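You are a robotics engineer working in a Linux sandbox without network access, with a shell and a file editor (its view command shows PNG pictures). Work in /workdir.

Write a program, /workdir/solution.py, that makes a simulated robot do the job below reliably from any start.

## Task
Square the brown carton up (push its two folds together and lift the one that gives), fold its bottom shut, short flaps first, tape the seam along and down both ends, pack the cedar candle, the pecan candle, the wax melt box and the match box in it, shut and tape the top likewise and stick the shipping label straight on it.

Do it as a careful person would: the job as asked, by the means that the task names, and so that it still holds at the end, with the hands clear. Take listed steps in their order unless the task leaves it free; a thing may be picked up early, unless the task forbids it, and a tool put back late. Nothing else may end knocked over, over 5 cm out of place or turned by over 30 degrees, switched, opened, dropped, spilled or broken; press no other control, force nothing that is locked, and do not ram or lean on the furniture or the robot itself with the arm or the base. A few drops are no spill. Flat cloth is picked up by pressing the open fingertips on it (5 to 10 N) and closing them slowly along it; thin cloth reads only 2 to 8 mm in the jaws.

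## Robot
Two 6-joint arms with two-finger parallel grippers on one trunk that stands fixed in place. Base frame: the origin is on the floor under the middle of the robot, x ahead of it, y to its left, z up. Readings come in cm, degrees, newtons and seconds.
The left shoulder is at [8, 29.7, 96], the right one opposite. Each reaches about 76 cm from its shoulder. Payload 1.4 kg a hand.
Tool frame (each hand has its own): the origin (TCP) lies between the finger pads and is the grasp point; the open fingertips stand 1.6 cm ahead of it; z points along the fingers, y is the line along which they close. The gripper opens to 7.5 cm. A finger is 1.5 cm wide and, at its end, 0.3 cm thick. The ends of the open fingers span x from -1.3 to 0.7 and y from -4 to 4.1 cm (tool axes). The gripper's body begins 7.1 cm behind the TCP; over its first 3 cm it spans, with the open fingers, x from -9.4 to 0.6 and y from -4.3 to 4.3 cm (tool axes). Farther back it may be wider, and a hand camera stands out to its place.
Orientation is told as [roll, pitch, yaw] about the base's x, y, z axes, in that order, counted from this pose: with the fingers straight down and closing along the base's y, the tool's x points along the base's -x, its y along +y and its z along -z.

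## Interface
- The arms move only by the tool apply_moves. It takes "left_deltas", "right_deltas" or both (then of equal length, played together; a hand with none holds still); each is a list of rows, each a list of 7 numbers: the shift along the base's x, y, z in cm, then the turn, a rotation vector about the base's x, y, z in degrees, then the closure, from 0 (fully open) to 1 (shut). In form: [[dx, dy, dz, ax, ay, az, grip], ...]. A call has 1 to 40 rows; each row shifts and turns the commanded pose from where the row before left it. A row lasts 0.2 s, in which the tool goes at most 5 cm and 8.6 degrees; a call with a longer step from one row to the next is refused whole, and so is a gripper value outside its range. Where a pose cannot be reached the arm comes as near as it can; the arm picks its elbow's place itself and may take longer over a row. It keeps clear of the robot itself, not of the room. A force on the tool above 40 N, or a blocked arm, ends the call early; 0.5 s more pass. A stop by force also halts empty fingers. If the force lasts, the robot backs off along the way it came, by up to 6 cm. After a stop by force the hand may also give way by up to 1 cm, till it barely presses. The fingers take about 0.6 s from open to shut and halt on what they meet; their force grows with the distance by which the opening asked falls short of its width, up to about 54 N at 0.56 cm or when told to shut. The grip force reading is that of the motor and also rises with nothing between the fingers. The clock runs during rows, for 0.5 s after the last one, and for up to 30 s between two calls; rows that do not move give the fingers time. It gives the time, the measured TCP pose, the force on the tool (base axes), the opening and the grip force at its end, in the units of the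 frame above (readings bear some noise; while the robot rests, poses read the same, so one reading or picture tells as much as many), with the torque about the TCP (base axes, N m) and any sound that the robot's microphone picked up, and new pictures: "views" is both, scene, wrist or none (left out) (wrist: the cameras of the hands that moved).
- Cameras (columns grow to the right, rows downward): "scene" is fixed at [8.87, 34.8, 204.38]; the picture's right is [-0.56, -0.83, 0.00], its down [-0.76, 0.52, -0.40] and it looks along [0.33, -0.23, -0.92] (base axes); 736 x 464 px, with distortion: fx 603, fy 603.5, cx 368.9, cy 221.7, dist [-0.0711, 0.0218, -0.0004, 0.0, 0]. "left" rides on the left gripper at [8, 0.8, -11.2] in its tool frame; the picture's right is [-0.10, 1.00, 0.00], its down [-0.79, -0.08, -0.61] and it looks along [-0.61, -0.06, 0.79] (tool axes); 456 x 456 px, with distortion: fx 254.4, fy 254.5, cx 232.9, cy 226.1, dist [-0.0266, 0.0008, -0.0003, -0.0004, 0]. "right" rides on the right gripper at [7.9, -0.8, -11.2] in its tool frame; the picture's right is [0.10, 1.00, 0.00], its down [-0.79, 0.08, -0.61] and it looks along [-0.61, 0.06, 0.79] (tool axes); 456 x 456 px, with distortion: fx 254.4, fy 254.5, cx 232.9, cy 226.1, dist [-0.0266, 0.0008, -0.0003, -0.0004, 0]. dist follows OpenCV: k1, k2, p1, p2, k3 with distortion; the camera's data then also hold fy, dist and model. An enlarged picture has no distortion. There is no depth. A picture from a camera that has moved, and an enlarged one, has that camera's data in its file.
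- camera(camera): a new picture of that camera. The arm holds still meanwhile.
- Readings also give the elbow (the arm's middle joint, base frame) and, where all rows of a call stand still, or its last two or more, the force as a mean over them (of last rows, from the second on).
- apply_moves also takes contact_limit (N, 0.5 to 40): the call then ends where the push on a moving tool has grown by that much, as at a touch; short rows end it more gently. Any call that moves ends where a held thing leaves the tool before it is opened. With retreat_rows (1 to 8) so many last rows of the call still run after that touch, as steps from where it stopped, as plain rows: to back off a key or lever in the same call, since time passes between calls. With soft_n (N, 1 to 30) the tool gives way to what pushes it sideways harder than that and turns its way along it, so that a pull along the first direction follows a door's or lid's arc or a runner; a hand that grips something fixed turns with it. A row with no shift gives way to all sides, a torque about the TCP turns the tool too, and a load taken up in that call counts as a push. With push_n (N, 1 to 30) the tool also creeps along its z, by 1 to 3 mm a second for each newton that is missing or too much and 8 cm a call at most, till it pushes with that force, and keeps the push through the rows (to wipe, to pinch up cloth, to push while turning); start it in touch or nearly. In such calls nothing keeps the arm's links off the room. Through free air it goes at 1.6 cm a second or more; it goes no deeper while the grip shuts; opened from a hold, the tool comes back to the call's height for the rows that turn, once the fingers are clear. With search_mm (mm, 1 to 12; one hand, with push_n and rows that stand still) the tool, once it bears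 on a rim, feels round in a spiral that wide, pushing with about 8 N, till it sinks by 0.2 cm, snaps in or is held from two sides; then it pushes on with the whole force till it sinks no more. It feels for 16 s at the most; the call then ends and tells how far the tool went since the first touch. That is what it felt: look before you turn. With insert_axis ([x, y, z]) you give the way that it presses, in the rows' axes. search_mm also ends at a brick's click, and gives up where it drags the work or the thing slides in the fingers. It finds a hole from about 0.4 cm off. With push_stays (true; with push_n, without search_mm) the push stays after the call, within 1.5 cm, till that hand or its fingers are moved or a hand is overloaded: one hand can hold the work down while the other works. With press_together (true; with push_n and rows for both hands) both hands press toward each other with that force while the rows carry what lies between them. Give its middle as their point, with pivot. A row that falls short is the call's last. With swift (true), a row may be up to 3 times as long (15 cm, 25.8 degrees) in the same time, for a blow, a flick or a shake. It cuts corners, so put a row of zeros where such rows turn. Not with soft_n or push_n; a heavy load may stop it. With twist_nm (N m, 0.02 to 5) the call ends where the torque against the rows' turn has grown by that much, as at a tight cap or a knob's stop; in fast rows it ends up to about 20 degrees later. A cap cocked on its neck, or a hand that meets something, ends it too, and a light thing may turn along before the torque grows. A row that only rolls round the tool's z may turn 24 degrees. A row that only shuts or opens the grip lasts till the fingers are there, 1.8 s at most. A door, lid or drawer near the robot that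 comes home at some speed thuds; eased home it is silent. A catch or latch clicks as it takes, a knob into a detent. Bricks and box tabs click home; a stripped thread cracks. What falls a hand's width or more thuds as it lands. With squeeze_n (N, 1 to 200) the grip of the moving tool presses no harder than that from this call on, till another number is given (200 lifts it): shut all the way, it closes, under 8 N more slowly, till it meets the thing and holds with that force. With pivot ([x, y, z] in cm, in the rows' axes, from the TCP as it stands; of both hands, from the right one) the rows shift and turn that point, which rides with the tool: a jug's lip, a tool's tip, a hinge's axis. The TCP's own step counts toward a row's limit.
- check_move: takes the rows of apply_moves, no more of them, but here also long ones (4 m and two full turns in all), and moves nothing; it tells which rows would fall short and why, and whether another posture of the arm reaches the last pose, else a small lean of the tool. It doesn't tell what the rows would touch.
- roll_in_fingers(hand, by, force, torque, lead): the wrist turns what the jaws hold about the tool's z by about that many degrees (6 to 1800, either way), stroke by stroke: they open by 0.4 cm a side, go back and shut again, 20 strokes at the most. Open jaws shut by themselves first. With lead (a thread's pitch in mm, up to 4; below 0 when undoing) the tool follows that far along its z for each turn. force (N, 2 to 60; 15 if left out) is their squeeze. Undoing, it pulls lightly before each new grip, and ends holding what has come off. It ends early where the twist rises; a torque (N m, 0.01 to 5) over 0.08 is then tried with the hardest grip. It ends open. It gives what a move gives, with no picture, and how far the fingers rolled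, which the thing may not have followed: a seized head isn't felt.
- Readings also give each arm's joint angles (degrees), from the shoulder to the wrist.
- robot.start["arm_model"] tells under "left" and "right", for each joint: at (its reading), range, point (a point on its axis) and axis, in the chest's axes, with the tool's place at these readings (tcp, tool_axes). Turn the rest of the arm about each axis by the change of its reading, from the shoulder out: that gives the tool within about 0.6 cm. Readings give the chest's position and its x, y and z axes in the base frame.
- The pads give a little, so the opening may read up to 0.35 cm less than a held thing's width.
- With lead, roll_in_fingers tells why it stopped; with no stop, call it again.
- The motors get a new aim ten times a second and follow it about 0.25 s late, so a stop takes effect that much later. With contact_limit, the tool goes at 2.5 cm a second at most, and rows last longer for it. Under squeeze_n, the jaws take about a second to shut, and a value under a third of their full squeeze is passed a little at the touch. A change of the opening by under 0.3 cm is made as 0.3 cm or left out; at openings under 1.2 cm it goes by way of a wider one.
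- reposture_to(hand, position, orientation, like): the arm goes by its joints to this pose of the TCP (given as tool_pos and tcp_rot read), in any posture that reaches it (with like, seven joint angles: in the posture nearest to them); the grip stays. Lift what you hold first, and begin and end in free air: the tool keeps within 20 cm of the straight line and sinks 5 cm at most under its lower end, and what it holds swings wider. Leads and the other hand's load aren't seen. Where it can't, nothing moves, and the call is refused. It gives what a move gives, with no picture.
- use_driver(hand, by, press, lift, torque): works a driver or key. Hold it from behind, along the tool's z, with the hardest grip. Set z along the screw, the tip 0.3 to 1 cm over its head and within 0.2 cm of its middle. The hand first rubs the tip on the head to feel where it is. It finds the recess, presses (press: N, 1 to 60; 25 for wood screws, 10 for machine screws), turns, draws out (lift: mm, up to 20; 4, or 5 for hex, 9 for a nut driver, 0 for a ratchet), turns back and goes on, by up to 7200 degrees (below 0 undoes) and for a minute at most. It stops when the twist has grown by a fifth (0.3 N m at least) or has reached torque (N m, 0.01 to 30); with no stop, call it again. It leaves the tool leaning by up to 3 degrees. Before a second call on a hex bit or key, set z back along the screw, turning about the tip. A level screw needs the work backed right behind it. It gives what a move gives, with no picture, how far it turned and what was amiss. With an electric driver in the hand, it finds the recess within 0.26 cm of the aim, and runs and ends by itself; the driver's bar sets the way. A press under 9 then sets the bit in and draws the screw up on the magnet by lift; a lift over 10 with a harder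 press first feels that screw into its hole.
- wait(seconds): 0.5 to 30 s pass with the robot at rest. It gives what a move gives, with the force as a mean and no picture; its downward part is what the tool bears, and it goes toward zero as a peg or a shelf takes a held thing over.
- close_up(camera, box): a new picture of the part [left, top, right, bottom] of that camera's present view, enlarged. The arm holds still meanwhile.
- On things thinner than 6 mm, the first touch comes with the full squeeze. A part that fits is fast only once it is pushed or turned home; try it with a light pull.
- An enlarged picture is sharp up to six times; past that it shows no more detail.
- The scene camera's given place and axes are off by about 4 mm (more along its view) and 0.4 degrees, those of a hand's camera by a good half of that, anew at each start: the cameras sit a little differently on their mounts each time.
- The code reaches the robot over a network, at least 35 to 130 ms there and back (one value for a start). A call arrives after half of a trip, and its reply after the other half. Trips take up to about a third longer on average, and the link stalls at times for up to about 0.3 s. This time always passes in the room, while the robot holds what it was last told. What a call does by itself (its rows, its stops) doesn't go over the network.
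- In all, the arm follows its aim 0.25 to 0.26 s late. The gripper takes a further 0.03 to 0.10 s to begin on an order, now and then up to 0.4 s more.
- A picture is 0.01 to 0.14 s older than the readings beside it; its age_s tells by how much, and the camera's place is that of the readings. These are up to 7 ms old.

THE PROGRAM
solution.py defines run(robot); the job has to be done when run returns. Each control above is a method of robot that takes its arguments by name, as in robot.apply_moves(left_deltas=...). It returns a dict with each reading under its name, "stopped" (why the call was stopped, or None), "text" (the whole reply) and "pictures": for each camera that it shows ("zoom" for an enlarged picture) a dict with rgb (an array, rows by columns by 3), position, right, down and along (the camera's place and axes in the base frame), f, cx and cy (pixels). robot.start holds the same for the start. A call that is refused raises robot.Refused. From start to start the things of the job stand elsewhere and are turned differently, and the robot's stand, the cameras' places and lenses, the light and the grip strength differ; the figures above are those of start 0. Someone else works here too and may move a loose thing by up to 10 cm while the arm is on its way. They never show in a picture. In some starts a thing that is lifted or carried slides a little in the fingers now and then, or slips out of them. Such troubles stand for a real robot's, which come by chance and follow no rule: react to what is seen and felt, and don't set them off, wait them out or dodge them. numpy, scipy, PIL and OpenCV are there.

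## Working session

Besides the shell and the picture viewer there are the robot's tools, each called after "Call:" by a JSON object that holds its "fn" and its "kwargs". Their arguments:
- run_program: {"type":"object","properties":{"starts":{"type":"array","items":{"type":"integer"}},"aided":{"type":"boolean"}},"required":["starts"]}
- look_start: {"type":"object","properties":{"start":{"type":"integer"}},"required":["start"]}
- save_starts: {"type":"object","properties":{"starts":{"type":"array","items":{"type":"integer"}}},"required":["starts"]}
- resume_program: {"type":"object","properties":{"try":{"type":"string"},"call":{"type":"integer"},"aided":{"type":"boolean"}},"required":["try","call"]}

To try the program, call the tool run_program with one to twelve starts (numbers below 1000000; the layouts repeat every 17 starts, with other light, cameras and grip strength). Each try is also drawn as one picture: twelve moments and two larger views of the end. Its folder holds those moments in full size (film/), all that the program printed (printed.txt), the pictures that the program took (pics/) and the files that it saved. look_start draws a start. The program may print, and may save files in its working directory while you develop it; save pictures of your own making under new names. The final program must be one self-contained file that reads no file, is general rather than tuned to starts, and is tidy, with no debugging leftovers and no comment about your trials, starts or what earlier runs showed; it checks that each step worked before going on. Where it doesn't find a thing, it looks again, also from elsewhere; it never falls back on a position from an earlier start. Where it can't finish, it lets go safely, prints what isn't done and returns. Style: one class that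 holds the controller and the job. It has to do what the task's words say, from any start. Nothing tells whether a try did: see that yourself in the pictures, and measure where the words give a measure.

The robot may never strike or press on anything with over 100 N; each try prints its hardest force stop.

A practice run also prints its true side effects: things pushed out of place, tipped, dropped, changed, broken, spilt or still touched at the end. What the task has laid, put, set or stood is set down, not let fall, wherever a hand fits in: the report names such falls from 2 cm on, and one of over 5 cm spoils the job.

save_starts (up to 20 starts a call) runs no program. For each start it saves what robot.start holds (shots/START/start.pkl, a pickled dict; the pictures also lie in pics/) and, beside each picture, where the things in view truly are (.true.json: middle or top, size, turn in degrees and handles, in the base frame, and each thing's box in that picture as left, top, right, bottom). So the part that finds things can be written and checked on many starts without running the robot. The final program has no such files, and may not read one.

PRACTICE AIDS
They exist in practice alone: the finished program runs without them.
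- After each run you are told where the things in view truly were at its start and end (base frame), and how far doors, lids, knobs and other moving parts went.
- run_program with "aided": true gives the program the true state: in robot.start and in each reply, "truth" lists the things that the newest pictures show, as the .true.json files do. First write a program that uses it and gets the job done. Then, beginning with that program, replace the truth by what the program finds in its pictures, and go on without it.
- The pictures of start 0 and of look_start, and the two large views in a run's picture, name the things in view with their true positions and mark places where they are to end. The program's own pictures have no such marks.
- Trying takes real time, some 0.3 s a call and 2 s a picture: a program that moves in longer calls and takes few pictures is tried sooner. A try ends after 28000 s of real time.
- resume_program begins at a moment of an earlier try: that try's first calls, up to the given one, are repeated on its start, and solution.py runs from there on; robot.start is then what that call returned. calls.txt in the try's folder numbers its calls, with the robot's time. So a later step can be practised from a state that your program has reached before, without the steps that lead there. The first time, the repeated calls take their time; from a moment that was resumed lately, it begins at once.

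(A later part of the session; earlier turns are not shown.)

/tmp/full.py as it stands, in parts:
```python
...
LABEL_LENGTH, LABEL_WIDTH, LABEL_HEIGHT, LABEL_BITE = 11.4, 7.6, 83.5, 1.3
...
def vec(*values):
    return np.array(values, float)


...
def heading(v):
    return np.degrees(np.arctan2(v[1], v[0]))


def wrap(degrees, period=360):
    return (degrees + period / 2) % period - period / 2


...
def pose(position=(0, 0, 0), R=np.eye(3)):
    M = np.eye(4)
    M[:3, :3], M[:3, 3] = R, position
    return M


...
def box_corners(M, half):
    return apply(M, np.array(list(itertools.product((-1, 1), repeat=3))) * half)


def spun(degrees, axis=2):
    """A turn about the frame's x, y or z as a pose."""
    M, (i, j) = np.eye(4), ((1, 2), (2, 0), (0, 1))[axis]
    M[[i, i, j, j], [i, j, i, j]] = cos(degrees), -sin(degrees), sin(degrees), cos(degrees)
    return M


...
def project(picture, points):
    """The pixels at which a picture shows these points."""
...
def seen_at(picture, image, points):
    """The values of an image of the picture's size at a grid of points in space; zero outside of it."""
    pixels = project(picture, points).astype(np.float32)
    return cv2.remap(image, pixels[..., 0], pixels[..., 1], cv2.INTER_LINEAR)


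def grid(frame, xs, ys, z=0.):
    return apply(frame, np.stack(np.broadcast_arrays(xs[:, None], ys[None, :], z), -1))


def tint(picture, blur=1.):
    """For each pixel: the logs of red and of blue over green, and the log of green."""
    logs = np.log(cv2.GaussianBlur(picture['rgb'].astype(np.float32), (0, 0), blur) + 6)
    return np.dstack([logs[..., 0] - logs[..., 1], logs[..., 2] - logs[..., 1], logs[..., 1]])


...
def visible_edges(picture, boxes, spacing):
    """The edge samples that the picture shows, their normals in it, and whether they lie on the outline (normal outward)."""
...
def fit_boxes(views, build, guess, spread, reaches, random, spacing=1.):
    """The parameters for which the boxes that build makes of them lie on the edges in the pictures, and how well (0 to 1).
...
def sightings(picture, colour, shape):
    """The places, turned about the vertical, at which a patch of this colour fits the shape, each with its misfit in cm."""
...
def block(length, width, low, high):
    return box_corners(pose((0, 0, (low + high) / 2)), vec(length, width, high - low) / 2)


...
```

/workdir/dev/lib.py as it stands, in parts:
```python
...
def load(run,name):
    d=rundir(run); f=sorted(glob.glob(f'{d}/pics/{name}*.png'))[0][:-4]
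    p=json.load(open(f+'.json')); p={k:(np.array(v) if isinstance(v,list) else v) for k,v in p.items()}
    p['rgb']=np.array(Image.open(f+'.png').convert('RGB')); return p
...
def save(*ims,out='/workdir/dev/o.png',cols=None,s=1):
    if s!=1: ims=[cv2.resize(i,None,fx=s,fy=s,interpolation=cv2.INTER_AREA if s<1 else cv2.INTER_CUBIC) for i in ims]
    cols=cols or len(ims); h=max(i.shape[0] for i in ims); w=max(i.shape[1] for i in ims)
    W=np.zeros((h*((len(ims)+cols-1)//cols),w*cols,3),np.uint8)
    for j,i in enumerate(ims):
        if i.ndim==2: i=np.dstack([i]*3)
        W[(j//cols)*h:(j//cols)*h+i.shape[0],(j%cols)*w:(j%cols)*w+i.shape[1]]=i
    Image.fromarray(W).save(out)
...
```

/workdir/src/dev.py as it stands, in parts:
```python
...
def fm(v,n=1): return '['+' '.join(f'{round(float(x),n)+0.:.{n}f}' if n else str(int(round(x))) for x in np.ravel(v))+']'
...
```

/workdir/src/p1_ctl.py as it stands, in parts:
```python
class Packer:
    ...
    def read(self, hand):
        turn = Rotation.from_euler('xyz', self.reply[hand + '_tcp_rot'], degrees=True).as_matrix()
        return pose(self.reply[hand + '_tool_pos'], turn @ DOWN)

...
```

```bash
cd /workdir && cat src/p5_fold.py src/p8_job.py
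```

```text
    # ---- folding the flaps

    def folding_styles(self, flap, angles):
        """For each hand: how much room it has to take this flap through these angles, and in which style."""
        (wall, end), K = flap, self.carton
        half, name = WALLS[wall] / 2 - 2, f'carton {wall} {end}'
        styles = np.array(list(itertools.product(np.linspace(-half, half, 7), range(0, 360, 10), (0, 5, 10), (5, 12, 20), (-20, 0, 20))))
        styles = styles[np.abs(cos(styles[:, 1])) > .45]
        paths = np.stack([palm_pose(K, end, wall, styles, angle) for angle in (angles[0], *angles)], 1)
        paths[:, 0, 2, 3] += 3
        touched = [carton_plates(K, {flap: angle})[name] for angle in (angles[0], *angles)]
        cost = np.abs(styles - (0, 0, 3, 8, 0)) @ (.04, 0, .03, .02, .01) + .6 * sin(styles[:, 1]) ** 2
        scores = {hand: np.minimum(self.rooms(hand, paths, 0, [name], touched, 6)[0], 1.2) - cost for hand in SIDE}
        return {hand: (score.max(), styles[score.argmax()]) for hand, score in scores.items()}

    def fold(self, flap):
        """Lays the fingers flat on a flap's edge and strokes it over, pressing so that the carton stays in place."""
        wall, end = flap
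        angles = np.linspace(self.folds.get(flap, 0), 84, 6)
        palm = lambda angle: palm_pose(self.carton, end, wall, style, angle)
        for _ in self.till_still():
            found = self.folding_styles(flap, angles)
            hand = max(SIDE, key=lambda hand: found[hand][0])
            room, style = found[hand]
            self.log_(f'fold {wall} {hand}', style, [found[hand][0] for hand in SIDE])
            if room < -2:
                raise RuntimeError(f'no room to fold the {wall} flap')
            self.park(OTHER[hand], self.carton[:3, 3])
            self.travel(hand, shifted(palm(angles[0]), 3 * Z), gap=0)
        inward = (self.carton @ flap_frame(wall, end))[:3, 1]
        self.move(hand, shifted(palm(angles[0]), 1.3 * Z), step=1)
        offset = self.lag(hand) * (.7, .7, 0)
        for angle in angles:
            push = WALLS[wall] / LENGTH * np.interp(angle, [0, 20, 60], [13, 14, 9])
            slant = np.interp(angle, [0, 20, 45, 85], [5, 15, 15, 0])
            at = shifted(palm(angle), offset)
            self.move(hand, loaded(hand, at, push * (inward * sin(slant) - Z * cos(slant)), apply(at, PALM)), step=.6, turn=3)
            self.note_(int(angle), hs=[hand])
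        self.move(hand, palm(70), palm(55), shifted(palm(40), 2 * Z), step=1.2)
        self.place_carton(self.carton, {flap: 46})
        self.look_at_carton([flap], doubt=3)

    def crease(self, flap):
        """Pinches a half-folded flap against the inside of its wall, so that it springs back no farther than level."""
        styles = np.array(list(itertools.product(range(-4, 5), range(-35, 36, 7), (-45, -35, -25, -12, 0, 12, 25), (0, 180))))
        for _ in self.till_still():
            paths = [creasing_path(self.carton, flap, style) for style in styles]
            scores = {hand: np.minimum(self.rooms(hand, paths, 4, ('carton left', 'carton right'))[0], 2)
                      - np.abs(styles) @ (.03, .015, .007, 0) for hand in SIDE}
            hand = max(SIDE, key=lambda hand: scores[hand].max() + .3 * (hand == flap[0]))
            if scores[hand].max() < -2:
                raise RuntimeError(f'no room to crease the {flap[0]} flap')
            above, near, *down, pinched = paths[scores[hand].argmax()]
            self.log_(f'crease {hand}', styles[scores[hand].argmax()], [scores[hand].max() for hand in SIDE])
            self.park(OTHER[hand], self.carton[:3, 3])
            self.travel(hand, above, gap=6)
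        self.move(hand, near, step=1.5)
        lag = self.lag(hand)
        self.move(hand, *(loaded(hand, shifted(M, lag), -5 * Z) for M in down[1:]), step=.8)
        self.note_('astride', hs=[hand])
        creased = self.tip(hand)[2] < apply(pinched, FINGERTIP)[2] + 2
        if creased:
            any(self.move(hand, loaded(hand, shifted(pinched, lag), -5 * Z), gap=0, step=.3, hold=5, squeeze_n=25) for _ in range(3))
            self.note_('pinched', hs=[hand])
            creased = .55 < self.gap(hand) < 1.6
        self.move(hand, shifted(down[-1], lag), gap=6, step=.4)
        self.move(hand, *down[-2::-1], above, step=1.5)
        if creased:
            self.place_carton(self.carton, {flap: 90})
        else:
            self.park(hand, self.carton[:3, 3])
        self.look_at_carton([flap] * (not creased), doubt=3)

    def fold_shut(self, end):
        """Stands the carton with this end up, and folds that end's flaps in, the short ones first."""
        place, flaps = self.work_place(end), [(wall, end) for wall in (*SIDE, *LONG_WALLS)]
        tries = dict.fromkeys(flaps, 0)
        enough = lambda flap: 35 if flap[0] in LONG_WALLS else np.interp(tries[flap], [2, 4], [80, 68])
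        while flap := next((flap for flap in flaps if self.folds.get(flap, 0) <= enough(flap)), None):
            if tries[flap] == 5:
                raise RuntimeError(f'the {flap[0]} flap does not stay folded')
            self.stand_carton(place, 6 if flap[0] != 'left' and tries[flap] < 2 else 2.5 + min(tries[flap], 1))
            tries[flap] += 1
            (self.fold if self.folds.get(flap, 0) <= 35 else self.crease)(flap)
            if flap[0] in LONG_WALLS and self.folds[flap] <= enough(flap):
                self.clear_hands()
                for short in flaps[:2]:
                    self.look_at_carton([short])

    # ---- labelling

    def label_spot(self):
        """Where the label goes: lengthwise on the carton's top, a little beside the seam."""
        return seam_frame(self.carton, 1) @ pose((0, LABEL_ASIDE, .1))

    def take_label(self):
        """Pinches the end of the label that juts out of the feeder, and lifts it off. Style: the fingers' dip, roll and turn."""
        def pinch(style, along=0., up=0.):
            return label_end(self.label @ pose((along, 0, up)), style[0]) @ label_grip(*style[1:])

        def room(style):
            taking = self.room('right', [pinch(style, -2, 3), pinch(style, -1.2), pinch(style), pinch(style, 3, 13)], 3.5, ('arm', 'feeder'))
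            laying = self.room('right', [label_end(self.label_spot(), LABEL_DIP, a) @ label_grip(*style[1:]) for a in (50, 5)], 0, ('arm', 'carton'))
            return min(1.2, taking, laying) - ((style[0] - 20) / 28) ** 3 - .05 * style[1] - .005 * abs(style[2])

        styles = list(itertools.product(range(25, 56, 5), (1, -1), (-50, -35, -20, 0, 20, 35, 50)))
        style, before = self.best(styles, room, 'take the label'), self.label
        self.travel('right', pinch(style, -2, 3), gap=3.5)
        if not self.see_label(self.picture('scene', box_corners(before, (18, 18, 1)))):
            self.seek('right', self.see_label, [before[:3, 3]] * 2, 'label', 36)
            self.travel('right', pinch(style, -2, 3), gap=3.5)
        if steps_between(before, self.label, 1.5, 8) > 1:
            raise RuntimeError('the label has been moved')
        self.move('right', pinch(style, -1.2 - 1.5 * cos(2 * style[0]).clip(0), 2))
        self.reach('right', pinch(style, -1.2 - 1.5 * cos(2 * style[0]).clip(0)))
        self.reach('right', pinch(style))
        self.note_('round', hs=['right'], p=self.label[:3, 3])
        for gap in (2, 0):
            self.move('right', shifted(self.aim['right'], (1 - cos(style[0])) * Z), gap=gap, step=.3, hold=3, squeeze_n=200)
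            self.note_('shut', hs=['right'], p=self.label[:3, 3])
        self.move('right', pinch(style, 0, 3), pinch(style, 1.5, 7), pinch(style, 3, 13), step=.8)
        self.label_hold = style[1:]
        self.load['right'] = moved_balls(inverse(label_grip(*style[1:])), np.insert(hanging_label(LABEL_DROOP + 10), 3, 1, axis=1))

    def see_label_held(self):
        """Sees how the label hangs from the fingers. Gives the hand's pose in the frame of its pinched end."""
        M, picture = self.measured('right'), self.picture('scene', box_corners(pose(self.tip('right')), (14, 14, 6)))
        shape = lambda p: apply(M @ inverse(label_grip(*self.label_hold, p[:3])), hanging_label(LABEL_DROOP + p[3]))
        fits = [fit_outline(picture, outline, shape, vec(.6, .6, 8, 8)) for outline in blobs(picture, 'white')]
        fits = [p[:3] for p, misfit in sorted(fits, key=lambda fit: fit[1]) if misfit < .2 and np.abs(p[:2]).max() < 3]
        self.log_('held', [], fits[0] if fits else [])
        if not fits:
            self.label_hold, self.load['right'] = None, NO_LOAD
            raise RuntimeError('the label is not in the hand')
        return label_grip(*self.label_hold, fits[0])

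    def dabbing_pose(self, style, along, aside, height, push=0.):
        """The left hand's command for its shut fingertips over the label. Style: their roll, and their lean along and across it."""
        spot = self.label_spot()
        M = spot @ tip_pose(vec(along, aside, height), rot(Y, style[1]) @ rot(X, -style[2]) @ rot(Z, style[0]) @ DOWN)
        return loaded('left', M, -push * Z) if push else M

    def dabbing_style(self, alongs, asides):
        room = lambda style: self.room('left', [self.dabbing_pose(style, x, y, 0) for x in alongs for y in asides], 0, ['carton'])
        return self.best(list(itertools.product(range(0, 360, 45), (0, 15, 30), (0, 15, 30))),
                         lambda style: min(4, room(style)) - .02 * sum(style[1:]), 'press the label on')

    def lay_label(self):
        """Sets the label's far end on the carton, swings it down, and pins it while the right fingers slide out from under it."""
        if self.label_hold is None:
            self.stand_carton(self.work_place(1), 5)
            self.park('left', self.carton[:3, 3])
            self.take_label()
        for _ in self.till_still():
            self.travel('right', shifted(label_end(self.label_spot(), LABEL_DIP, 45), 4 * Z) @ label_grip(*self.label_hold))
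        grip = self.see_label_held()
        laying = lambda raised, *step: label_end(self.label_spot() @ pose(step), LABEL_DIP, raised) @ grip
        for raised, up in (45, 2), (43, 0), (30, 0), (17, 0), (6, 0):
            self.reach('right', laying(raised, 0, 0, up), .5)
        self.label_hold, self.load['right'] = None, NO_LOAD
        try:
            style = self.dabbing_style([3.5], [0])
            self.travel('left', self.dabbing_pose(style, 3.5, 0, 2.5), gap=0)
            self.move('left', self.dabbing_pose(style, 3.5, 0, 0), self.dabbing_pose(style, 3.5, 0, 0, DAB), step=.7)
        except RuntimeError as trouble:
            print(f'The label is let go unpinned: {trouble}.')
        self.note_('pinned')
        self.move('right', shifted(self.aim['right'], .4 * Z), gap=1.5, hold=3)
        self.move('right', laying(6, -4, 0, .5), step=.4)
        self.note_('out')
        self.move('left', self.measured('left'), shifted(self.measured('left'), 3 * Z), step=1)

    def press_label(self):
        """Dabs the label down all over, and sees that it lies flat and straight."""
        self.park('right', self.carton[:3, 3])
        style = self.dabbing_style((-5, 5), (-2.4, 2.4))
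        for lane, aside in enumerate((0, 2.4, -2.4)):
            alongs = np.linspace(4.8, -4.8, 7) * (-1) ** lane
            for _ in self.till_still():
                self.travel('left', self.dabbing_pose(style, alongs[0], aside, 3), gap=0)
            dabs = [self.dabbing_pose(style, along, aside, *stage) for along in alongs
                    for stage in ((2, 0), (2, 0), (0, 0), (0, DAB), (0, DAB), (0, 0), (2, 0))]
            self.move('left', *(shifted(M, self.lag('left') * (.5, .5, 0)) for M in dabs), step=1.2)
        self.park('left', self.carton[:3, 3])
        self.carton_moved()
        spot = self.label_spot()
        M = self.spot(self.picture('scene', box_corners(spot, (14, 12, 1))), 'white', block(LABEL_LENGTH, LABEL_WIDTH, *spot[[2, 2], 3]), spot[:3, 3], 4)
        self.log_('label lies', [] if M is None else inverse(spot) @ M, 0)
        if (M is None or abs(wrap(heading(M[:, 0]) - heading(spot[:, 0]), 180)) > 6) and not self.dry:
            raise RuntimeError('the label does not lie straight on the carton')

    # ---- the job

    def clear_hands(self):
        for hand in sorted(SIDE, key=lambda hand: -self.tip(hand)[2]):
            self.park(hand, None if self.carton is None else self.carton[:3, 3])

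    def recover(self):
        """Stops pressing, puts down what the left hand holds, takes the hands away and looks at the carton."""
        self.aim = {hand: self.measured(hand) for hand in SIDE}
        self.follow({hand: [self.aim[hand]] for hand in SIDE}, step=1)
        if self.held:
            self.park('right', self.carton[:3, 3])
        if self.held in ITEMS:
            self.put_on_tray(self.held, self.items[self.held])
        elif self.held:
            self.lay_gun(self.gun)
        self.clear_hands()
        if self.carton is not None:
            self.see_tumbled(self.carton)

    def attempt(self, what, step, *arguments):
        """Whether the step went through."""
        try:
            step(*arguments)
        except Exception as trouble:
            self.trouble_(trouble)
            print(f'Could not {what}: {trouble}.')
            return False
        return True

    def do_job(self):
        steps = [('find the carton', self.get_bearings), ('find the other things', self.survey),
                 ('square the carton up', self.square_up),
                 ('fold the bottom shut', self.fold_shut, -1), ('tape the bottom', self.tape_shut, -1),
                 *((f'pack the {name}', self.pack, name) for name in ITEMS),
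                 ('fold the top shut', self.fold_shut, 1), ('tape the top', self.tape_shut, 1),
                 ('put the tape gun back', self.put_gun_back),
                 ('lay the label on', self.lay_label), ('press the label on', self.press_label)]
        for done, step in enumerate(steps):
            if self.skip_(done): continue
            for self.setbacks in range(ATTEMPTS):
                if self.attempt(*step):
                    break
                self.attempt('clear the hands', self.recover)
            else:
                self.attempt('put the tape gun back', self.put_gun_back)
                print('Not done:', ', '.join(what for what, *_ in steps[done:]))
                return
            self.done_(done)
        print('The carton is packed, taped and labelled.')
```

```bash
cd /workdir && cat src/dev.py; cat dev/lib.py; cat dev/l2.py; cat dev/b.sh; cat dev/full.py; cat dev/part.py
```

```text
# ================= development only =================
import pickle,time
np.set_printoptions(precision=2, suppress=True, linewidth=200)
KPTS={'brown carton':('centre',(0,-7.42,0)),'brown carton back wall':('centre',(0,7.42,0)),'brown carton left wall':('centre',(10.68,0,0)),'brown carton right wall':('centre',(-10.68,0,0))}
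for _e,_s in (('top',1),('bottom',-1)):
    for _n,_p in (('front',(0,-7.42,5.1)),('back',(0,7.42,5.1)),('left',(10.68,0,4.7)),('right',(-10.68,0,4.7))): KPTS[f'brown carton {_n} {_e} flap']=('pivot',(_p[0],_p[1],_s*_p[2]))
OFF={0:(0,0),1:(-10,-5),2:(5,-5),3:(5,5),4:(0,5),5:(5,-5),6:(-5,0),7:(-5,0),8:(-10,-5),9:(-10,0),10:(0,-5),11:(-5,-5),12:(-5,5),13:(-5,5),14:(-10,-5),15:(0,-5),16:(0,10)}
def rpy(r,p,y): return Rotation.from_euler('xyz',[r,p,y],degrees=True).as_matrix()@DOWN
def fm(v,n=1): return '['+' '.join(f'{round(float(x),n)+0.:.{n}f}' if n else str(int(round(x))) for x in np.ravel(v))+']'
def blank(p): return {**p,'rgb':np.zeros_like(p['rgb'])}
class Dev(Packer):
    pics=False; verbose=True
    def __init__(s,robot):
        s.T={}; s.now={}; s.n=0; s.dry=type(robot).__name__=='Dry'; s.log=[]; s.marks={}; s.robot=robot
        if 'STATE' in globals():
            import base64,zlib; s.__dict__.update(pickle.loads(zlib.decompress(base64.b85decode(STATE))))
        else: s.note(robot.start); super().__init__(robot)
        if s.dry: robot.ctl=s
        s.__dict__.setdefault('upto',0); s.__dict__.setdefault('card',CARD_TINT); s.setbacks=0; s.__dict__.setdefault('label_hold',None); s.__dict__.setdefault('unsure',set()); s.brief=[]; s.t0=time.time(); s.stop=99; s.troubles=0
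    def skip_(s,k): return k<s.upto or k>=s.stop
    def done_(s,k):
        s.upto=k+1; s.mark(f's{k+1}'); s.brief.append(f"s{k+1}={s.n}/{s.reply['t']:.0f}")
        if k==1 and s.T and not s.dry: s.report_survey()
        s.dump()
    def trouble_(s,e):
        import traceback; s.troubles+=1; s.brief.append(f'[#{s.n} {type(e).__name__[:3]} {e}]')
        print(); print(''.join(traceback.format_tb(e.__traceback__)[-5:]) if type(e) is not RuntimeError else '>'.join(f.name for f in traceback.extract_tb(e.__traceback__)))
        s.mark(f'e{s.troubles}')
        if s.troubles>=s.patience: raise KeyboardInterrupt
    patience=4
    def dump(s):
        if not s.dry: pickle.dump(s.log,open('replies.pkl','wb')); pickle.dump(s.marks,open('marks.pkl','wb'))
    def mark(s,name):
        st={k:v for k,v in s.__dict__.items() if k not in('robot','log','marks','dry','overviews','pics','verbose','patience','note_')}
        st['reply']={k:v for k,v in s.reply.items() if k not in('pictures','text')}
        st['scene']=blank(s.scene); st['lenses']={h:blank(p) for h,p in s.lenses.items()}
        s.marks[name]=pickle.dumps(st); print(f'\n@{name}={s.n} t{s.reply["t"]:.0f}',end=' ')
    def note(s,r):
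        if r.get('truth'): s.now={t['name']:t for t in r['truth']}; s.T.update(s.now)
    def call(s,name,**a):
        try: r=super().call(name,**a)
        except s.robot.Refused as e: print('REFUSED',name,e); s.n+=1; raise
        s.n+=1; s.note(r); s.log.append({'n':s.n,'call':name,**{k:v for k,v in r.items() if k not in('pictures','text')}})
        short=[(k[:5],r[k]) for k in r if 'out of reach' in k]
        if r.get('stopped') or short: print(f'  #{s.n} STOP',(r.get('stopped') or '')[8:85],short or '')
        for k in r:
            if k=='heard' or 'leant' in k: print(f'  #{s.n} NOTE',k,str(r[k])[:60]); s.brief+=[f"#{s.n}:{k[:16] if k!='heard' else str(r[k])[:12]}"]*(not any(w in str(r[k]) for w in('rip','snap')))
        if r.get('stopped') or short: s.brief.append(f"#{s.n}:"+str(r.get('stopped') or short[0][1]).split(': ')[1][4:34])
        return r
    def placed(s,camera,picture):
        p=super().placed(camera,picture)
        if s.log and not s.dry and picture['rgb'].any() and picture is not s.scene and picture['rgb'] is not s.lenses.get(camera,s.scene)['rgb']:
            s.log[-1]['pic']={**p,'rgb':cv2.imencode('.jpg',p['rgb'],[1,96,cv2.IMWRITE_JPEG_SAMPLING_FACTOR,cv2.IMWRITE_JPEG_SAMPLING_FACTOR_444])[1]}
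            s.log[-1]['st']=dict(cam=camera,K=s.carton,folds=dict(s.folds),angle=s.angle,M={h:s.measured(h) for h in SIDE},grip=getattr(s,'grip',None))
        return p
    def ang(s,n): return s.now.get('brown carton '+n,{}).get('now')
    def lw(s): return s.ang('left wall') or s.ang('right wall') or (180-s.ang('back wall') if s.ang('back wall') else 90)
    def K(s):
        th=s.lw(); a=[];b=[]
        for t in s.now.values():
            if t['name'] in KPTS: k,p=KPTS[t['name']]; a.append((p[0]-p[1]*cos(th),p[1]*sin(th),p[2])); b.append(t[k])
        a=np.array(a,float);b=np.array(b,float)
        if len(a)<3 or np.linalg.svd(a-a.mean(0))[1][1]<3: return None
        R=Rotation.align_vectors(b-b.mean(0),a-a.mean(0))[0].as_matrix()
        return pose(b.mean(0)-R@a.mean(0),R)
    def state(s):
        o=sorted(''.join(w[0] for w in n.split()[2:4])+f"{t['now']:.0f}" for n,t in s.now.items() if 'flap' in n and abs(t['now'])>2.5)
        K=s.K()
        if K is not None: o.append(f"w{s.lw():.0f} K{fm(K[:3,3])} x{heading(K[:3,0]):.0f}"+(f" tilt{fm(K[2,:3],2)}" if np.abs(K[2,:3]).max()<.9995 else ''))
        return ' '.join(o)
    def seen_(s,q,n):
        K=s.K(); e=''
        if K is not None: e=f'err{fm(s.carton[:3,3]-K[:3,3])}{wrap(heading(s.carton[:,0])-heading(K[:,0])):.0f},{s.angle-s.lw():.0f}'
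        if s.verbose: print(f'#{s.n} saw q{q:.2f}/{n}',' '.join(f'{w[0]}{"tb"[e_<0]}{a:.0f}' for (w,e_),a in s.folds.items() if 3<a and a not in(90,92)),e,'|',s.changed())
    def say(s,tag,hs=tuple(SIDE),extra=''):
        o=f'#{s.n} {tag}'
        for h in hs: o+=f" |{h[0]} {fm(s.tip(h))} F{fm(s.force(h),0)}"+(f' g{s.gap(h):.1f}' if s.gap(h)>.05 else '')
        print(o,extra)
    def snap(s,tag,p=None,half=20,hs=tuple(SIDE)):
        p=s.carton[:3,3] if p is None else p
        pic=s.picture('scene',box_corners(pose(p),vec(half,half,half/2))*1.); s.say(tag,hs,s.changed()); return pic
    def note_(s,tag,*extra,hs=tuple(SIDE),p=None,half=15):
        if s.pics and not s.dry: s.snap(f'{tag}'+''.join(' '+fm(e) for e in extra),p,half,hs)
    def log_(s,what,o,room):
        o=np.array(o,float)
        if s.verbose: print(f'<{what}:',(fm(o[:3,3])+f'{heading(o[:,0]):.0f}') if o.shape==(4,4) else fm(o,0),fm(room)[1:-1]+'>',end=' ')
    tight=[]
    def tight_(s,r,st): s.tight=s.tight[-40:]+[(r,st)]
    def changed(s):
        now=s.state(); was=getattr(s,'was',''); s.was=now
        import re; sp=lambda t: re.findall(r'[^ \[]+(?:\[[^\]]*\])?',t)
        return ' '.join(w for w in sp(now) if w not in sp(was))
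    def tapes(s): return ' '.join(str({k:v for k,v in t.items() if k not in('box',)}) for n,t in s.now.items() if 'tape' in n and 'gun' not in n)
    def rep(s,tag,S):
        if s.dry or not s.pics: return
        s.picture('scene',box_corners(pose(S[:3,3]),vec(20,20,8))); L=inverse(S)@s.measured('left')@inverse(s.grip)
        K=s.K(); o=''
        if K is not None:
            e=np.sign(K[2,2]); d=s.shift if hasattr(s,'shift') else vec(.6,.55,0)
            H=gun_true(s,shifted(s.measured('left')@inverse(s.grip),-d)); T=inverse(seam_frame(K,e))@H
            o=f"true{fm(apply(T,ROLLER))} l{np.degrees(np.arctan2(T[0,0],-T[2,0])):.0f} s{np.degrees(np.arcsin(T[2,2])):.0f} y{np.degrees(np.arcsin(T[0,2])):.0f}"
        print(f'#{s.n}',tag,fm(apply(L,ROLLER)),o,'F',fm(S[:3,:3].T@s.force('left'),0),s.changed())
    def irep(s,name,grip,M=None):
        if s.dry or not s.pics: return
        s.picture('left'); t=s.now.get(name); me=s.measured('left')@inverse(grip)
        print(f'#{s.n}',name[:3],'at',fm(apply(inverse(s.carton),me[:3,3])),'err',t and fm(me[:3,3]-t['centre']),t and t.get('tilt'),'lag',fm(s.lag('left')),'F',fm(s.force('left'),0),f"g{s.gap('left')}",s.changed())
    def inside(s,seen=()):
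        K=s.K(); tr=lambda n: f"={fm(apply(inverse(K),s.now[n]['centre']))}t{s.now[n].get('tilt',0):.0f}" if K is not None and n in s.now else ''
        print(f'#{s.n}',*[f"{n[:3]}{'?'*(n not in seen)}{fm(M[:2,3])}{heading(M[:,0]):.0f}"+tr(n) for n,M in s.packed.items()])
    def gunH(s):
        g=s.T['red tape gun']; R=rot(Z,g['yaw']); return pose(vec(*g['centre'])+R@vec(-2.4,-1.7,0),R)
    def report_survey(s):
        T=s.T; o=[f"edge {s.edge} board {fm(s.world['board'][0][:2,3]-(9.2,0))} {s.world['board'][1][1]:.0f} bench {fm(s.bench[:2],0)}"]
        if 'red tape gun' in T: H=s.gunH(); o.append(f"gun{fm(s.gun[:2,3]-H[:2,3])}{heading(s.gun[:,0])-heading(H[:,0]):.0f}")
        for n,M in [*s.items.items(),('shipping label',s.label)]:
            if n in T: o.append(n[:3]+fm(M[:2,3]-T[n]['centre'][:2])+('' if 'candle' in n else f"{wrap(heading(M[:,0])-T[n]['yaw'],90):.0f}"))
        print(*o,'cloth' in s.world and fm(s.world['cloth'][0][:2,3]-s.world['cloth'][1][:2],0))
def gun_true(c,H0):
    g=c.now.get('red tape gun')
    if c.dry or not g: return H0
    def H(p): return pose(H0[:3,3]+p[:3],Rotation.from_rotvec(p[3:],degrees=True).as_matrix()@H0[:3,:3])
    def res(p):
        M=H(p)
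        return np.r_[(apply(M,(2.4,1.7,0))-g['centre'])/.04,(apply(M,(-6.95,0,0))-g['handles'][0])/.04,wrap(heading(M[:,0])-g['yaw'])*np.hypot(*M[:2,0])/.3,(np.degrees(np.arccos(M[2,2]))-g['tilt'])/.3,p[3:]/15]
    return H(least_squares(res,np.zeros(6)).x)
def run(robot):
    import contextlib
    c=(DryDev if type(robot).__name__=='Dry' else Dev)(robot)
    try:
        with (contextlib.redirect_stdout(open('log.txt','w',buffering=1)) if globals().get('QUIET') and not c.dry else contextlib.nullcontext()): experiment(c)
    except KeyboardInterrupt: pass
    finally:
        c.dump(); print(*c.brief,f'real {time.time()-c.t0:.0f}')
class DryDev(Dev):
    def look_at_carton(s,*a,**k): return .8
    def see_items(s,p,names=tuple(ITEMS),r=0): return list(names)
    def get_bearings(s): pass
    def see_label_held(s): return label_grip(*s.label_hold)
    def see_gun(s,p): return True
    def see_packed(s,n):
        s.packed[n]=pose((BERTHS[n][0],BERTHS[n][1]+BERTHS[n][2]*s.__dict__.setdefault('sh',[]).count(n),FLOOR+ITEMS[n][2][2]/2)); s.sh.append(n); return True
    def see_grip(s): pass
    def tape_lies(s,*a): super().tape_lies(*a); return True
    def gripped(s,*a): return True
    def holds(s,*a): return True
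    def crease(s,f): super().crease(f); s.place_carton(s.carton,{f:92})
    def bend_over(s,f): super().bend_over(f); s.place_carton(s.carton,angle=90)
    def see_label(s,p): return True
    def survey(s):
        i=s.robot.layout; ox,oy=OFF[i]; T=pickle.load(open(f'/workdir/dev/T{i}.pkl','rb')); s.T.update(T)
        s.world['table']=(pose((80+ox,0,56)),vec(50,120,20)); s.edge=30+ox
        s.world['board']=(pose((64.5+ox+9.2,7+oy,89.1),rot(Y,35)),vec(.3,22,16))
        l=T['shipping label']; s.label=pose(l['centre'],rot(Z,l['yaw']+90)); s.world['feeder']=(s.label@pose((1.4,0,-3.75)),vec(7.2,6,3.75))
        for n in ITEMS: s.items[n]=pose(T[n]['centre'],rot(Z,T[n]['yaw'])); s.world['item '+n]=(s.items[n],ITEMS[n][2]/2)
        s.world['tray']=(pose((*np.mean([M[:2,3] for M in s.items.values()],0),76.6),s.items['wax melt box'][:3,:3]),vec(9.5,8.5,.6))
        s.world['cloth']=(pose((45+ox,72+oy,79.5)),vec(9,13,3.5))
        s.place_gun(s.gunH() if 'red tape gun' in T else pose((46+ox,48.5+oy,78.9),rot(Z,-3)))
        s.place_carton(lying(pickle.load(open('/workdir/dev/FL.pkl','rb'))[i],FLAT)); s.bench=vec(s.edge+17.3,s.carton[1,3],TABLE)
        for h in SIDE: s.park(h)
import os,sys,json,glob,pickle
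from PIL import Image
for f in sorted(glob.glob('/workdir/src/p[0-8]*.py')): pass
exec(''.join(open(f).read() for f in sorted(glob.glob('/workdir/src/p[0-8]*.py')))+open('/workdir/src/dev.py').read())
def rundir(run): return sorted(glob.glob('/workdir/runs/*'))[-1] if run=='L' else (run if '/' in run else sorted(glob.glob(f'/workdir/runs/{run.replace(".","_start")}*'))[0])
def load(run,name):
    d=rundir(run); f=sorted(glob.glob(f'{d}/pics/{name}*.png'))[0][:-4]
    p=json.load(open(f+'.json')); p={k:(np.array(v) if isinstance(v,list) else v) for k,v in p.items()}
    p['rgb']=np.array(Image.open(f+'.png').convert('RGB')); return p
def ortho(pic,x0,x1,y0,y1,z,k=40,grid=1,M=np.eye(4)):
    xs=x1-(np.arange(int((x1-x0)*k))+.5)/k; ys=y1-(np.arange(int((y1-y0)*k))+.5)/k
    P=apply(M,np.stack(np.broadcast_arrays(xs[:,None],ys[None,:],z),-1))
    uv=project(pic,P).astype(np.float32)
    im=cv2.remap(pic['rgb'],uv[...,0],uv[...,1],cv2.INTER_CUBIC)
    if grid:
        for x in range(int(np.ceil(x0)),int(x1)+1):
            if x%grid: continue
            cv2.putText(im,str(x),(0,int((x1-x)*k)+4),0,.35,(255,255,0))
            for y in range(int(np.ceil(y0)),int(y1)+1):
                if y%grid==0: cv2.circle(im,(int((y1-y)*k),int((x1-x)*k)),1,(0,255,255),-1)
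        for y in range(int(np.ceil(y0)),int(y1)+1):
            if y%grid==0: cv2.putText(im,str(y),(int((y1-y)*k)-7,10),0,.35,(255,255,0))
    return im
def save(*ims,out='/workdir/dev/o.png',cols=None,s=1):
    if s!=1: ims=[cv2.resize(i,None,fx=s,fy=s,interpolation=cv2.INTER_AREA if s<1 else cv2.INTER_CUBIC) for i in ims]
    cols=cols or len(ims); h=max(i.shape[0] for i in ims); w=max(i.shape[1] for i in ims)
    W=np.zeros((h*((len(ims)+cols-1)//cols),w*cols,3),np.uint8)
    for j,i in enumerate(ims):
        if i.ndim==2: i=np.dstack([i]*3)
        W[(j//cols)*h:(j//cols)*h+i.shape[0],(j%cols)*w:(j%cols)*w+i.shape[1]]=i
    Image.fromarray(W).save(out)
def truth_of(i):
    Tt={}
    for c in ['scene','left','right']:
        for t in json.load(open(f'/workdir/shots/{i}/pics/000_{c}.true.json'))['things']: Tt[t['name']]=t
    return Tt
OFF={0:(0,0),1:(-10,-5),2:(5,-5),3:(5,5),4:(0,5),5:(5,-5),6:(-5,0),7:(-5,0),8:(-10,-5),9:(-10,0),10:(0,-5),11:(-5,-5),12:(-5,5),13:(-5,5),14:(-10,-5),15:(0,-5),16:(0,10)}
def overlay(pic,boxes,im=None,col=None,sp=.4):
    im=pic['rgb'].copy() if im is None else im
    n,l,nr,o=visible_edges({"balls":np.zeros((0,4)),**pic},boxes,sp)
    for p,oo in zip(project(pic,on_boxes(boxes,n,l)),o): cv2.circle(im,(int(p[0]*16),int(p[1]*16)),10,col or ((0,255,0) if oo else (0,200,255)),-1,cv2.LINE_AA,4)
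    return im
def shot(i,cam='scene'):
    st=pickle.load(open(f'/workdir/shots/{i}/start.pkl','rb')); p=st['pictures'][cam]
    return {k:np.array(v) if isinstance(v,list) else v for k,v in p.items()},st
def logged(run):
    out={}
    for r in pickle.load(open(rundir(run)+'/replies.pkl','rb')):
        if 'pic' in r: r['pic']['rgb']=cv2.imdecode(r['pic']['rgb'],1)
        out[r['n']]=r
    return out
def show(run,ns,h=400,cols=3):
    L=logged(run); al=[n for n in L if 'pic' in L[n]]; ims=[]
    for n in ns:
        n=al[n] if n<0 else min(al,key=lambda a:abs(a-n)); i=L[n]['pic']['rgb']; i=cv2.resize(i,(int(i.shape[1]*h/i.shape[0]),h),interpolation=cv2.INTER_AREA)
        cv2.putText(i,str(n),(2,14),0,.5,(255,255,0)); ims.append(i)
    save(*ims,cols=min(cols,len(ims)))
def ctl(run,mark):
    class Dry: pass
    c=Dev.__new__(Dev); c.__dict__.update(pickle.loads(pickle.load(open(rundir(run)+'/marks.pkl','rb'))[mark])); c.dry=True; return c
def trueK(r):
    c=Dev.__new__(Dev); c.now={t['name']:t for t in r['truth']}; return c.K(),c.lw()
def dryctl(i):
    import io,contextlib
    g=dict(globals()); g['ns']={}; src=open('/workdir/dev/dry.py').read(); exec(src[src.index('class Dry'):src.index('if __name__')],g)
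    d=g['Dry'](i); c=DryDev(d); c.verbose=False
    with contextlib.redirect_stdout(io.StringIO()): c.survey()
    return c
exec(open('dev/lib.py').read())
S=pickle.load(open('dev/labels.pkl','rb')); last=None
for d,n,cam,p,M in S:
    p={**p,'rgb':cv2.imdecode(p['rgb'],1)}
    f=[(m,F) for m,F in sightings(p,'white',block(LABEL_LENGTH, LABEL_WIDTH, LABEL_HEIGHT, LABEL_HEIGHT)) if np.linalg.norm(F[:2,3]-M[:2,3])<5]
    if d!=last: print('\n'+d[:3]+'.'+d[9:],end=' '); last=d
    if f:
        m,F=min(f,key=lambda a:a[0]); print(f"{cam[0]}{100*m:.0f}/{10*np.linalg.norm(F[:2,3]-M[:2,3]):.0f}",end=' ')
    else: print(f'{cam[0]}{n}:-',end=' ')
#!/bin/bash
# b.sh experiment.py [RUN:mark]
cd /workdir; cat src/p[0-8]*.py src/dev.py "$1" > solution.py
if [ -n "$2" ]; then python3 - "$2" >> solution.py <<'PY'
import sys,glob,pickle,zlib,base64
r,m=sys.argv[1].split(':'); d=sorted(glob.glob('/workdir/runs/*'))[-1] if r=='L' else sorted(glob.glob(f'/workdir/runs/{r.replace(".","_start")}*'))[0]
b=pickle.load(open(d+'/marks.pkl','rb'))[m]; print('STATE=',base64.b85encode(zlib.compress(b)))
print('resume',d.split('/')[-1],pickle.loads(b)['n'],file=sys.stderr)
PY
fi
python3 -c "import ast;ast.parse(open('solution.py').read())"
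QUIET=True
def experiment(c):
    c.do_job()
QUIET=True
def experiment(c):
    c.stop=3; c.patience=2; c.do_job()
```

```bash
cd /workdir && cat > dev/l3.py <<'E'
exec(open('dev/lib.py').read())
S=pickle.load(open('dev/labels.pkl','rb'))
print(len(S)); ims=[]
for d,n,cam,p,M in S:
    p={**p,'rgb':cv2.imdecode(p['rgb'],1)}
    if d[-3:] in('120','126','132','134','105','118') and cam=='right' and not any(k==d for k,_ in ims):
        px=project(p,box_corners(M,(9,7,0.1))); lo=px.min(0).astype(int).clip(0); hi=px.max(0).astype(int)
        ims.append((d,cv2.resize(p['rgb'][lo[1]:hi[1],lo[0]:hi[0]],(330,330),interpolation=cv2.INTER_CUBIC)))
        T=tint(p,.8)
        g=lambda x,y,z=0: fm(np.median(seen_at(p,T,grid(M,vec(x-.05,x,x+.05),vec(y-.5,y,y+.5),z)).reshape(-1,3),0),2)
        print(d,n,g(-5.2,0),g(5.2,0),g(6,0),g(6.4,0),g(7,0),g(-6.3,0),g(0,4.6))
save(*[i for _,i in ims],cols=3)
E
python3 dev/l3.py
```

```text
304
080_start105 35 [-0.02 0.00 5.05] [-0.06 0.05 4.53] [-0.07 0.08 4.45] [-0.08 0.07 4.46] [-0.06 0.07 4.45] [0.01 -0.01 5.47] [-0.07 0.06 4.49]
080_start118 35 [0.19 -0.17 5.01] [0.00 -0.02 5.33] [0.00 -0.02 5.56] [-0.02 0.00 4.91] [-0.05 0.01 4.42] [0.41 -0.35 4.54] [-0.04 0.01 4.50]
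081_start120 35 [-0.01 0.00 5.56] [0.00 0.00 5.55] [-0.06 0.08 4.50] [-0.07 0.08 4.48] [-0.07 0.08 4.48] [0.38 -0.28 4.54] [-0.04 0.05 4.60]
081_start126 35 [0.06 -0.02 5.38] [-0.01 0.01 5.33] [-0.01 0.00 5.54] [-0.04 0.05 4.84] [-0.06 0.08 4.67] [0.36 -0.31 4.80] [-0.06 0.08 4.70]
081_start132 35 [0.00 0.00 5.56] [0.00 0.00 5.56] [-0.05 0.05 4.68] [-0.06 0.05 4.68] [-0.06 0.06 4.68] [0.39 -0.35 4.75] [-0.05 0.04 4.75]
081_start134 35 [-0.02 0.00 5.45] [-0.02 0.00 5.45] [-0.06 0.06 4.33] [-0.05 0.06 4.32] [-0.06 0.06 4.35] [0.39 -0.34 4.50] [-0.05 0.04 4.42]
```

View /workdir/dev/o.png

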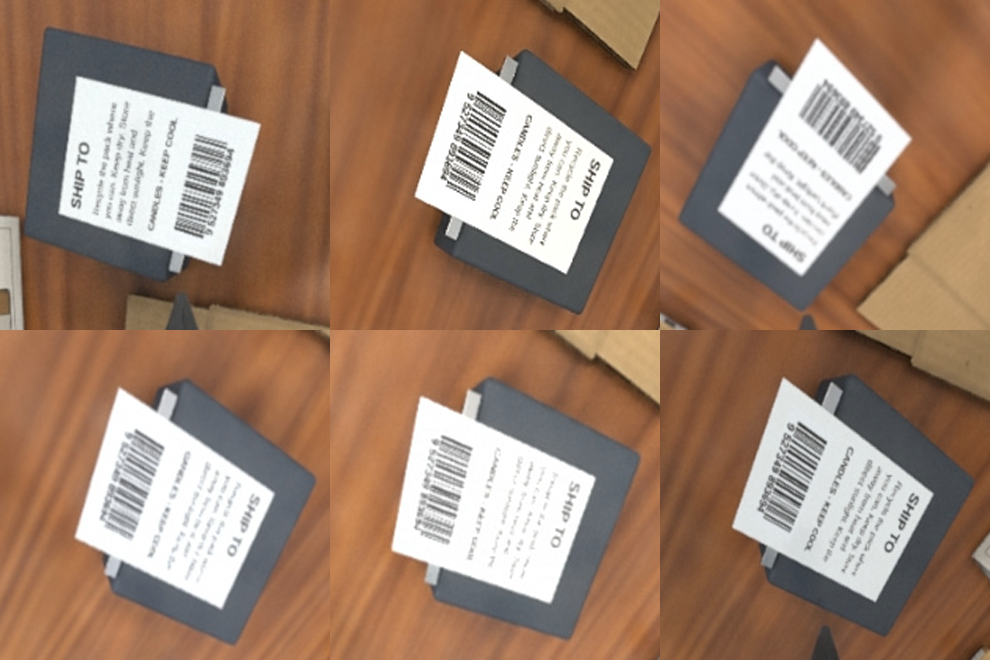

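```bash
cd /workdir && cat dev/ed.py; cat > dev/l4.py <<'E'
exec(open('dev/lib.py').read())
S=pickle.load(open('dev/labels.pkl','rb')); last=None
rnd=np.random.default_rng(0)
def paper_likeness(picture, points):
    tints = tint(picture, .8)
    paper = np.quantile(seen_at(picture, tints, points)[..., 2], .8)
    return np.minimum(12 * (.2 - np.hypot(tints[..., 0], tints[..., 1])), 5 * (tints[..., 2] - paper + .35)).clip(-1, 1)
def label_in(picture, near, radius):
    found=[]
    shape=block(LABEL_LENGTH, LABEL_WIDTH, near[2], near[2])
    for misfit, M in sorted(sightings(picture,'white',shape),key=lambda s:s[0]):
        if misfit<.7 and np.linalg.norm(M[:2,3]-near[:2])<radius:
            place=lambda p: M@pose((p[0],p[1],near[2]))@spun(p[2])
            boxes=lambda p: [(place(p),vec(LABEL_LENGTH/2,LABEL_WIDTH/2,.01))]
            views=[(picture,paper_likeness(picture,grid(M,np.arange(-5,5.),np.arange(-3,3.),near[2])))]
            p,q=fit_boxes(views,boxes,np.zeros(3),(1,1,8),(2,.6),rnd,.5)
            n=len(visible_edges(picture,boxes(p),.5)[0])
            found.append((q,misfit,n,place(p)))
    return found
for d,n,cam,p,M in S[int(sys.argv[1])::int(sys.argv[2])]:
    p={**p,'rgb':cv2.imdecode(p['rgb'],1)}
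    f=label_in(p,np.r_[M[:2,3],LABEL_HEIGHT],25)
    if d!=last: print('\n'+d[:3]+'.'+d[9:],end=' '); last=d
    if f:
        q,m,k,F=max(f,key=lambda a:a[0]); print(f"{cam[0]}{100*q:.0f}/{100*m:.0f}/{k}/{10*np.linalg.norm(F[:2,3]-M[:2,3]):.0f}/{wrap(heading(F[:,0])-heading(M[:,0]),180):.0f}",end=' ')
    else: print(f'{cam[0]}{n}:-',end=' ')
E
time python3 dev/l4.py 0 1
```

```text
def sub(f,a,b,n=1):
    f='/workdir/src/'+f if '/' not in f else f
    s=open(f).read(); assert s.count(a)>=1,(f,a); assert n==0 or s.count(a)==n,(f,a,s.count(a)); open(f,'w').write(s.replace(a,b))
def rep(f,name,new):
    """replace a whole def"""
    import re
    f='/workdir/src/'+f; s=open(f).read()
    m=re.search(r'^( *)def '+name+r'\(',s,re.M); ind=m.group(1)
    e=re.search(r'\n\n+(?= {0,%d}\S)'%len(ind),s[m.start():]); end=m.start()+e.start() if e else len(s.rstrip('\n'))
    open(f,'w').write(s[:m.start()]+new.strip('\n')+s[end:])

080.102 s111/15/148/10/-1 s111/17/148/10/-1 r112/16/148/7/-0 r113/15/148/13/-0 
080.105 s115/25/148/6/0 s115/27/148/6/0 r113/29/148/7/1 r45:- s110/25/141/6/0 r112/7/148/5/1 
080.106 s116/13/148/6/-1 s116/13/148/6/-1 r109/13/148/7/-0 s101/41/144/6/-1 r110/28/148/5/-0 
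080.107 s117/22/148/10/0 s117/22/148/10/0 r107/27/148/9/0 r111/16/146/9/-0 s112/24/148/9/-0 
080.108 s115/15/148/5/-0 s115/21/148/5/-0 r106/26/148/4/-0 r108/26/148/5/-0 r111/14/148/6/-0 
080.110 r111/18/148/4/-0 r112/18/148/5/-1 s119/29/148/3/-0 s117/30/148/3/-0 s117/30/148/3/-0 s117/31/148/3/-0 s117/28/148/3/-0 s117/31/148/3/-0 s117/30/148/3/-0 s117/29/148/3/-0 s117/29/148/3/-0 s118/28/148/3/-0 s117/30/148/3/-0 s117/28/148/3/-0 s117/30/148/3/-0 s117/30/148/3/-0 s117/30/148/3/-0 s117/31/148/3/-0 s117/29/148/3/-0 s117/31/148/3/-0 
080.112 s114/10/148/1/-0 s114/10/148/1/-0 r102/15/148/2/0 s115/4/148/0/-1 s116/14/148/0/-1 s114/16/148/1/-1 s115/4/148/1/-1 s115/4/148/0/-1 
080.114 s118/23/148/3/-0 s118/23/148/3/-0 r113/5/148/5/0 s119/24/146/4/-0 
080.116 s115/27/148/3/0 s115/27/148/3/0 r109/22/148/2/0 s117/26/148/3/-1 s117/27/148/3/-1 s117/28/148/3/-1 s117/28/148/3/-1 s117/26/148/3/-1 s117/28/148/3/-1 s117/24/148/3/-1 s117/28/148/3/-1 
080.118 s115/22/148/7/-0 s116/22/148/7/-0 r116/24/148/6/0 s109/28/148/6/-0 r118/27/148/7/-0 
081.120 s114/14/148/2/-1 s114/14/148/2/-1 r108/21/148/3/-0 r106/32/148/3/-0 r106/25/148/3/-0 
081.121 s113/28/148/5/-0 s113/28/148/5/-0 r113/22/148/2/-0 s118/27/148/4/-0 s117/27/148/4/-0 s117/28/148/4/-0 s117/27/148/4/-0 s117/28/148/4/-0 s117/26/148/4/-0 
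081.126 s116/8/148/7/-1 s116/8/148/7/-1 r107/23/148/5/-0 r109/19/148/6/-0 r107/21/142/5/-0 s111/32/141/6/-1 r107/22/148/5/-0 r106/27/148/4/-0 s114/19/148/6/-1 r108/28/148/5/-0 r106/24/148/5/-0 
081.127 s117/23/148/3/-0 s117/23/148/3/-0 r116/21/148/4/-0 r113/25/148/6/-1 r114/27/148/5/-1 s111/42/124/3/-1 r113/23/148/5/-1 r114/30/148/5/-0 
081.128 s118/23/148/3/0 s118/24/148/3/0 r103/13/148/1/0 r63/27/148/5/0 s116/25/148/3/0 s116/25/148/3/0 s116/25/148/3/0 s116/25/148/3/0 s116/25/148/3/0 s116/25/148/3/0 
081.129 s114/23/148/5/0 s114/23/148/5/-0 r107/15/148/5/0 s120/26/148/5/1 s116/25/148/5/1 s116/26/148/5/1 s116/27/148/5/1 s116/27/148/5/1 s116/23/148/5/1 s116/23/148/5/1 s116/27/148/5/1 s116/27/148/5/1 s116/25/148/5/1 s116/25/148/5/1 s116/25/148/5/1 s116/23/148/5/1 s116/24/148/5/1 s116/25/148/5/1 s116/25/148/5/1 s116/23/148/5/1 s116/25/148/5/1 s116/26/148/5/1 s116/23/148/5/1 s116/26/148/5/1 s116/26/148/5/1 s116/26/148/5/1 s116/23/148/5/1 s116/24/148/5/1 s116/25/148/5/1 s116/27/148/5/1 s116/26/148/5/1 s116/27/148/5/1 s116/23/148/5/1 s116/23/148/5/1 s116/23/148/5/1 s116/27/148/5/1 s116/27/148/5/1 s116/25/148/5/1 s116/25/148/5/1 s116/27/148/5/1 s116/22/148/5/1 s116/25/148/5/1 s116/25/148/5/1 s116/25/148/5/1 s116/25/148/5/1 s116/25/148/5/1 s116/26/148/5/1 s116/26/148/5/1 s116/26/148/5/1 s116/26/148/5/1 s116/26/148/5/1 s116/23/148/5/1 s116/24/148/5/1 s116/27/148/5/1 s116/27/148/5/1 
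081.130 s114/5/148/3/-1 s114/18/148/4/-1 r103/25/148/2/-1 s115/11/148/3/-1 s114/18/148/4/-1 s114/18/148/4/-1 r104/23/148/2/-0 s115/12/148/3/-1 s114/13/148/4/-0 s119:- 
081.132 s118/25/148/2/-0 s118/25/148/2/-1 r109/26/148/2/-0 r110/17/148/2/-1 r109/24/148/4/-0 s117/29/148/2/-1 s118/29/148/2/-1 s118/25/148/2/-1 r107/20/148/1/-0 r109/22/148/2/-0 r110/28/148/3/-0 r105/14/130/3/-0 s119/28/148/2/-1 s114/29/141/2/-1 r109/24/148/1/-0 r109/24/148/2/-0 s118/29/148/2/-1 s115/28/140/2/-1 r107/24/148/1/-0 r109/25/148/2/-1 s118/29/148/2/-1 s114/28/140/2/-1 r109/22/148/0/-0 r110/22/148/2/-0 
081.133 s118/29/148/4/0 s118/27/148/4/0 r115/24/148/5/0 r113/25/148/5/-0 r111/30/148/5/-0 r112/28/148/6/-0 r113/30/148/5/-0 
081.134 s114/22/148/6/1 s114/21/148/6/1 r114/30/148/5/1 s115/22/139/6/1 r115/29/148/3/1 
075.1 s117/20/148/4/-0 s117/20/148/4/-0 r115/20/148/8/0 r112/32/148/7/-0 r112/31/148/6/-0 
075.4 s114/22/148/6/-0 s114/22/148/6/-0 r112/22/148/6/0 s114/19/148/7/-0 s115/21/148/7/-0 s115/21/148/7/-0 s114/21/148/7/-0 r76:- 
076.4 s114/22/148/6/-0 s114/22/148/6/-0 r113/23/148/6/0 s114/19/148/7/-0 s114/21/148/7/-0 s114/20/148/7/-0 s114/21/148/7/-0 r112/16/148/9/-0 
076.9 s117/24/148/5/0 s117/24/148/5/0 r116/31/148/1/0 s116/25/148/4/0 s116/25/148/4/0 s116/25/148/4/0 
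077.1 s117/12/148/4/-0 s117/20/148/4/-0 r114/16/148/8/-0 
077.10 s116/24/148/2/-0 s116/24/148/2/-0 r108/17/148/2/0 r100/3/148/3/0 
077.4 s114/22/148/6/-0 s114/22/148/6/-0 r111/23/148/6/0 
078.0 s118/21/148/3/-0 s118/21/148/3/-0 r114/32/148/2/0 s118/22/148/2/-0 s118/22/148/2/-0 s107/16/148/2/-0 s106/13/148/2/-0 s118/22/148/2/-0 s118/21/148/2/-0 s108/16/148/2/-0 s107/15/148/2/-0 s118/22/148/2/-0 s118/22/148/2/-0 s105/15/148/2/-0 s105/15/148/2/-0 s105/15/148/2/-0 s105/15/148/2/-0 
078.1 s117/20/148/4/-0 s117/12/148/4/-0 r110/25/148/4/-0 r113/22/148/6/-0 
078.14 s118/18/148/4/0 s117/18/148/4/1 r111/16/148/2/0 s116/18/144/3/1 r76/22/142/1/0 r113/26/128/2/-0 
078.8 r114/21/148/3/0 r113/23/148/2/0 r115/15/148/3/0 r95/24/143/3/-0 
079.2 s112/26/148/4/-1 s112/23/148/4/-1 s112/25/148/4/-1 s112/25/148/4/-1 s112/25/148/4/-1 s113/24/148/4/-1 s112/25/148/4/-1 s112/25/148/4/-1 s111/25/148/4/-0 s112/25/148/4/-1 s112/25/148/4/-1 s107/17/148/4/-0 s113/26/148/4/-1 s114/24/148/4/-1 s113/26/148/4/-1 s113/26/148/4/-1 s112/26/148/4/-1 s112/24/148/4/-1 s113/26/148/4/-1 
real	1m17.201s
user	1m5.459s
sys	0m11.448s
```

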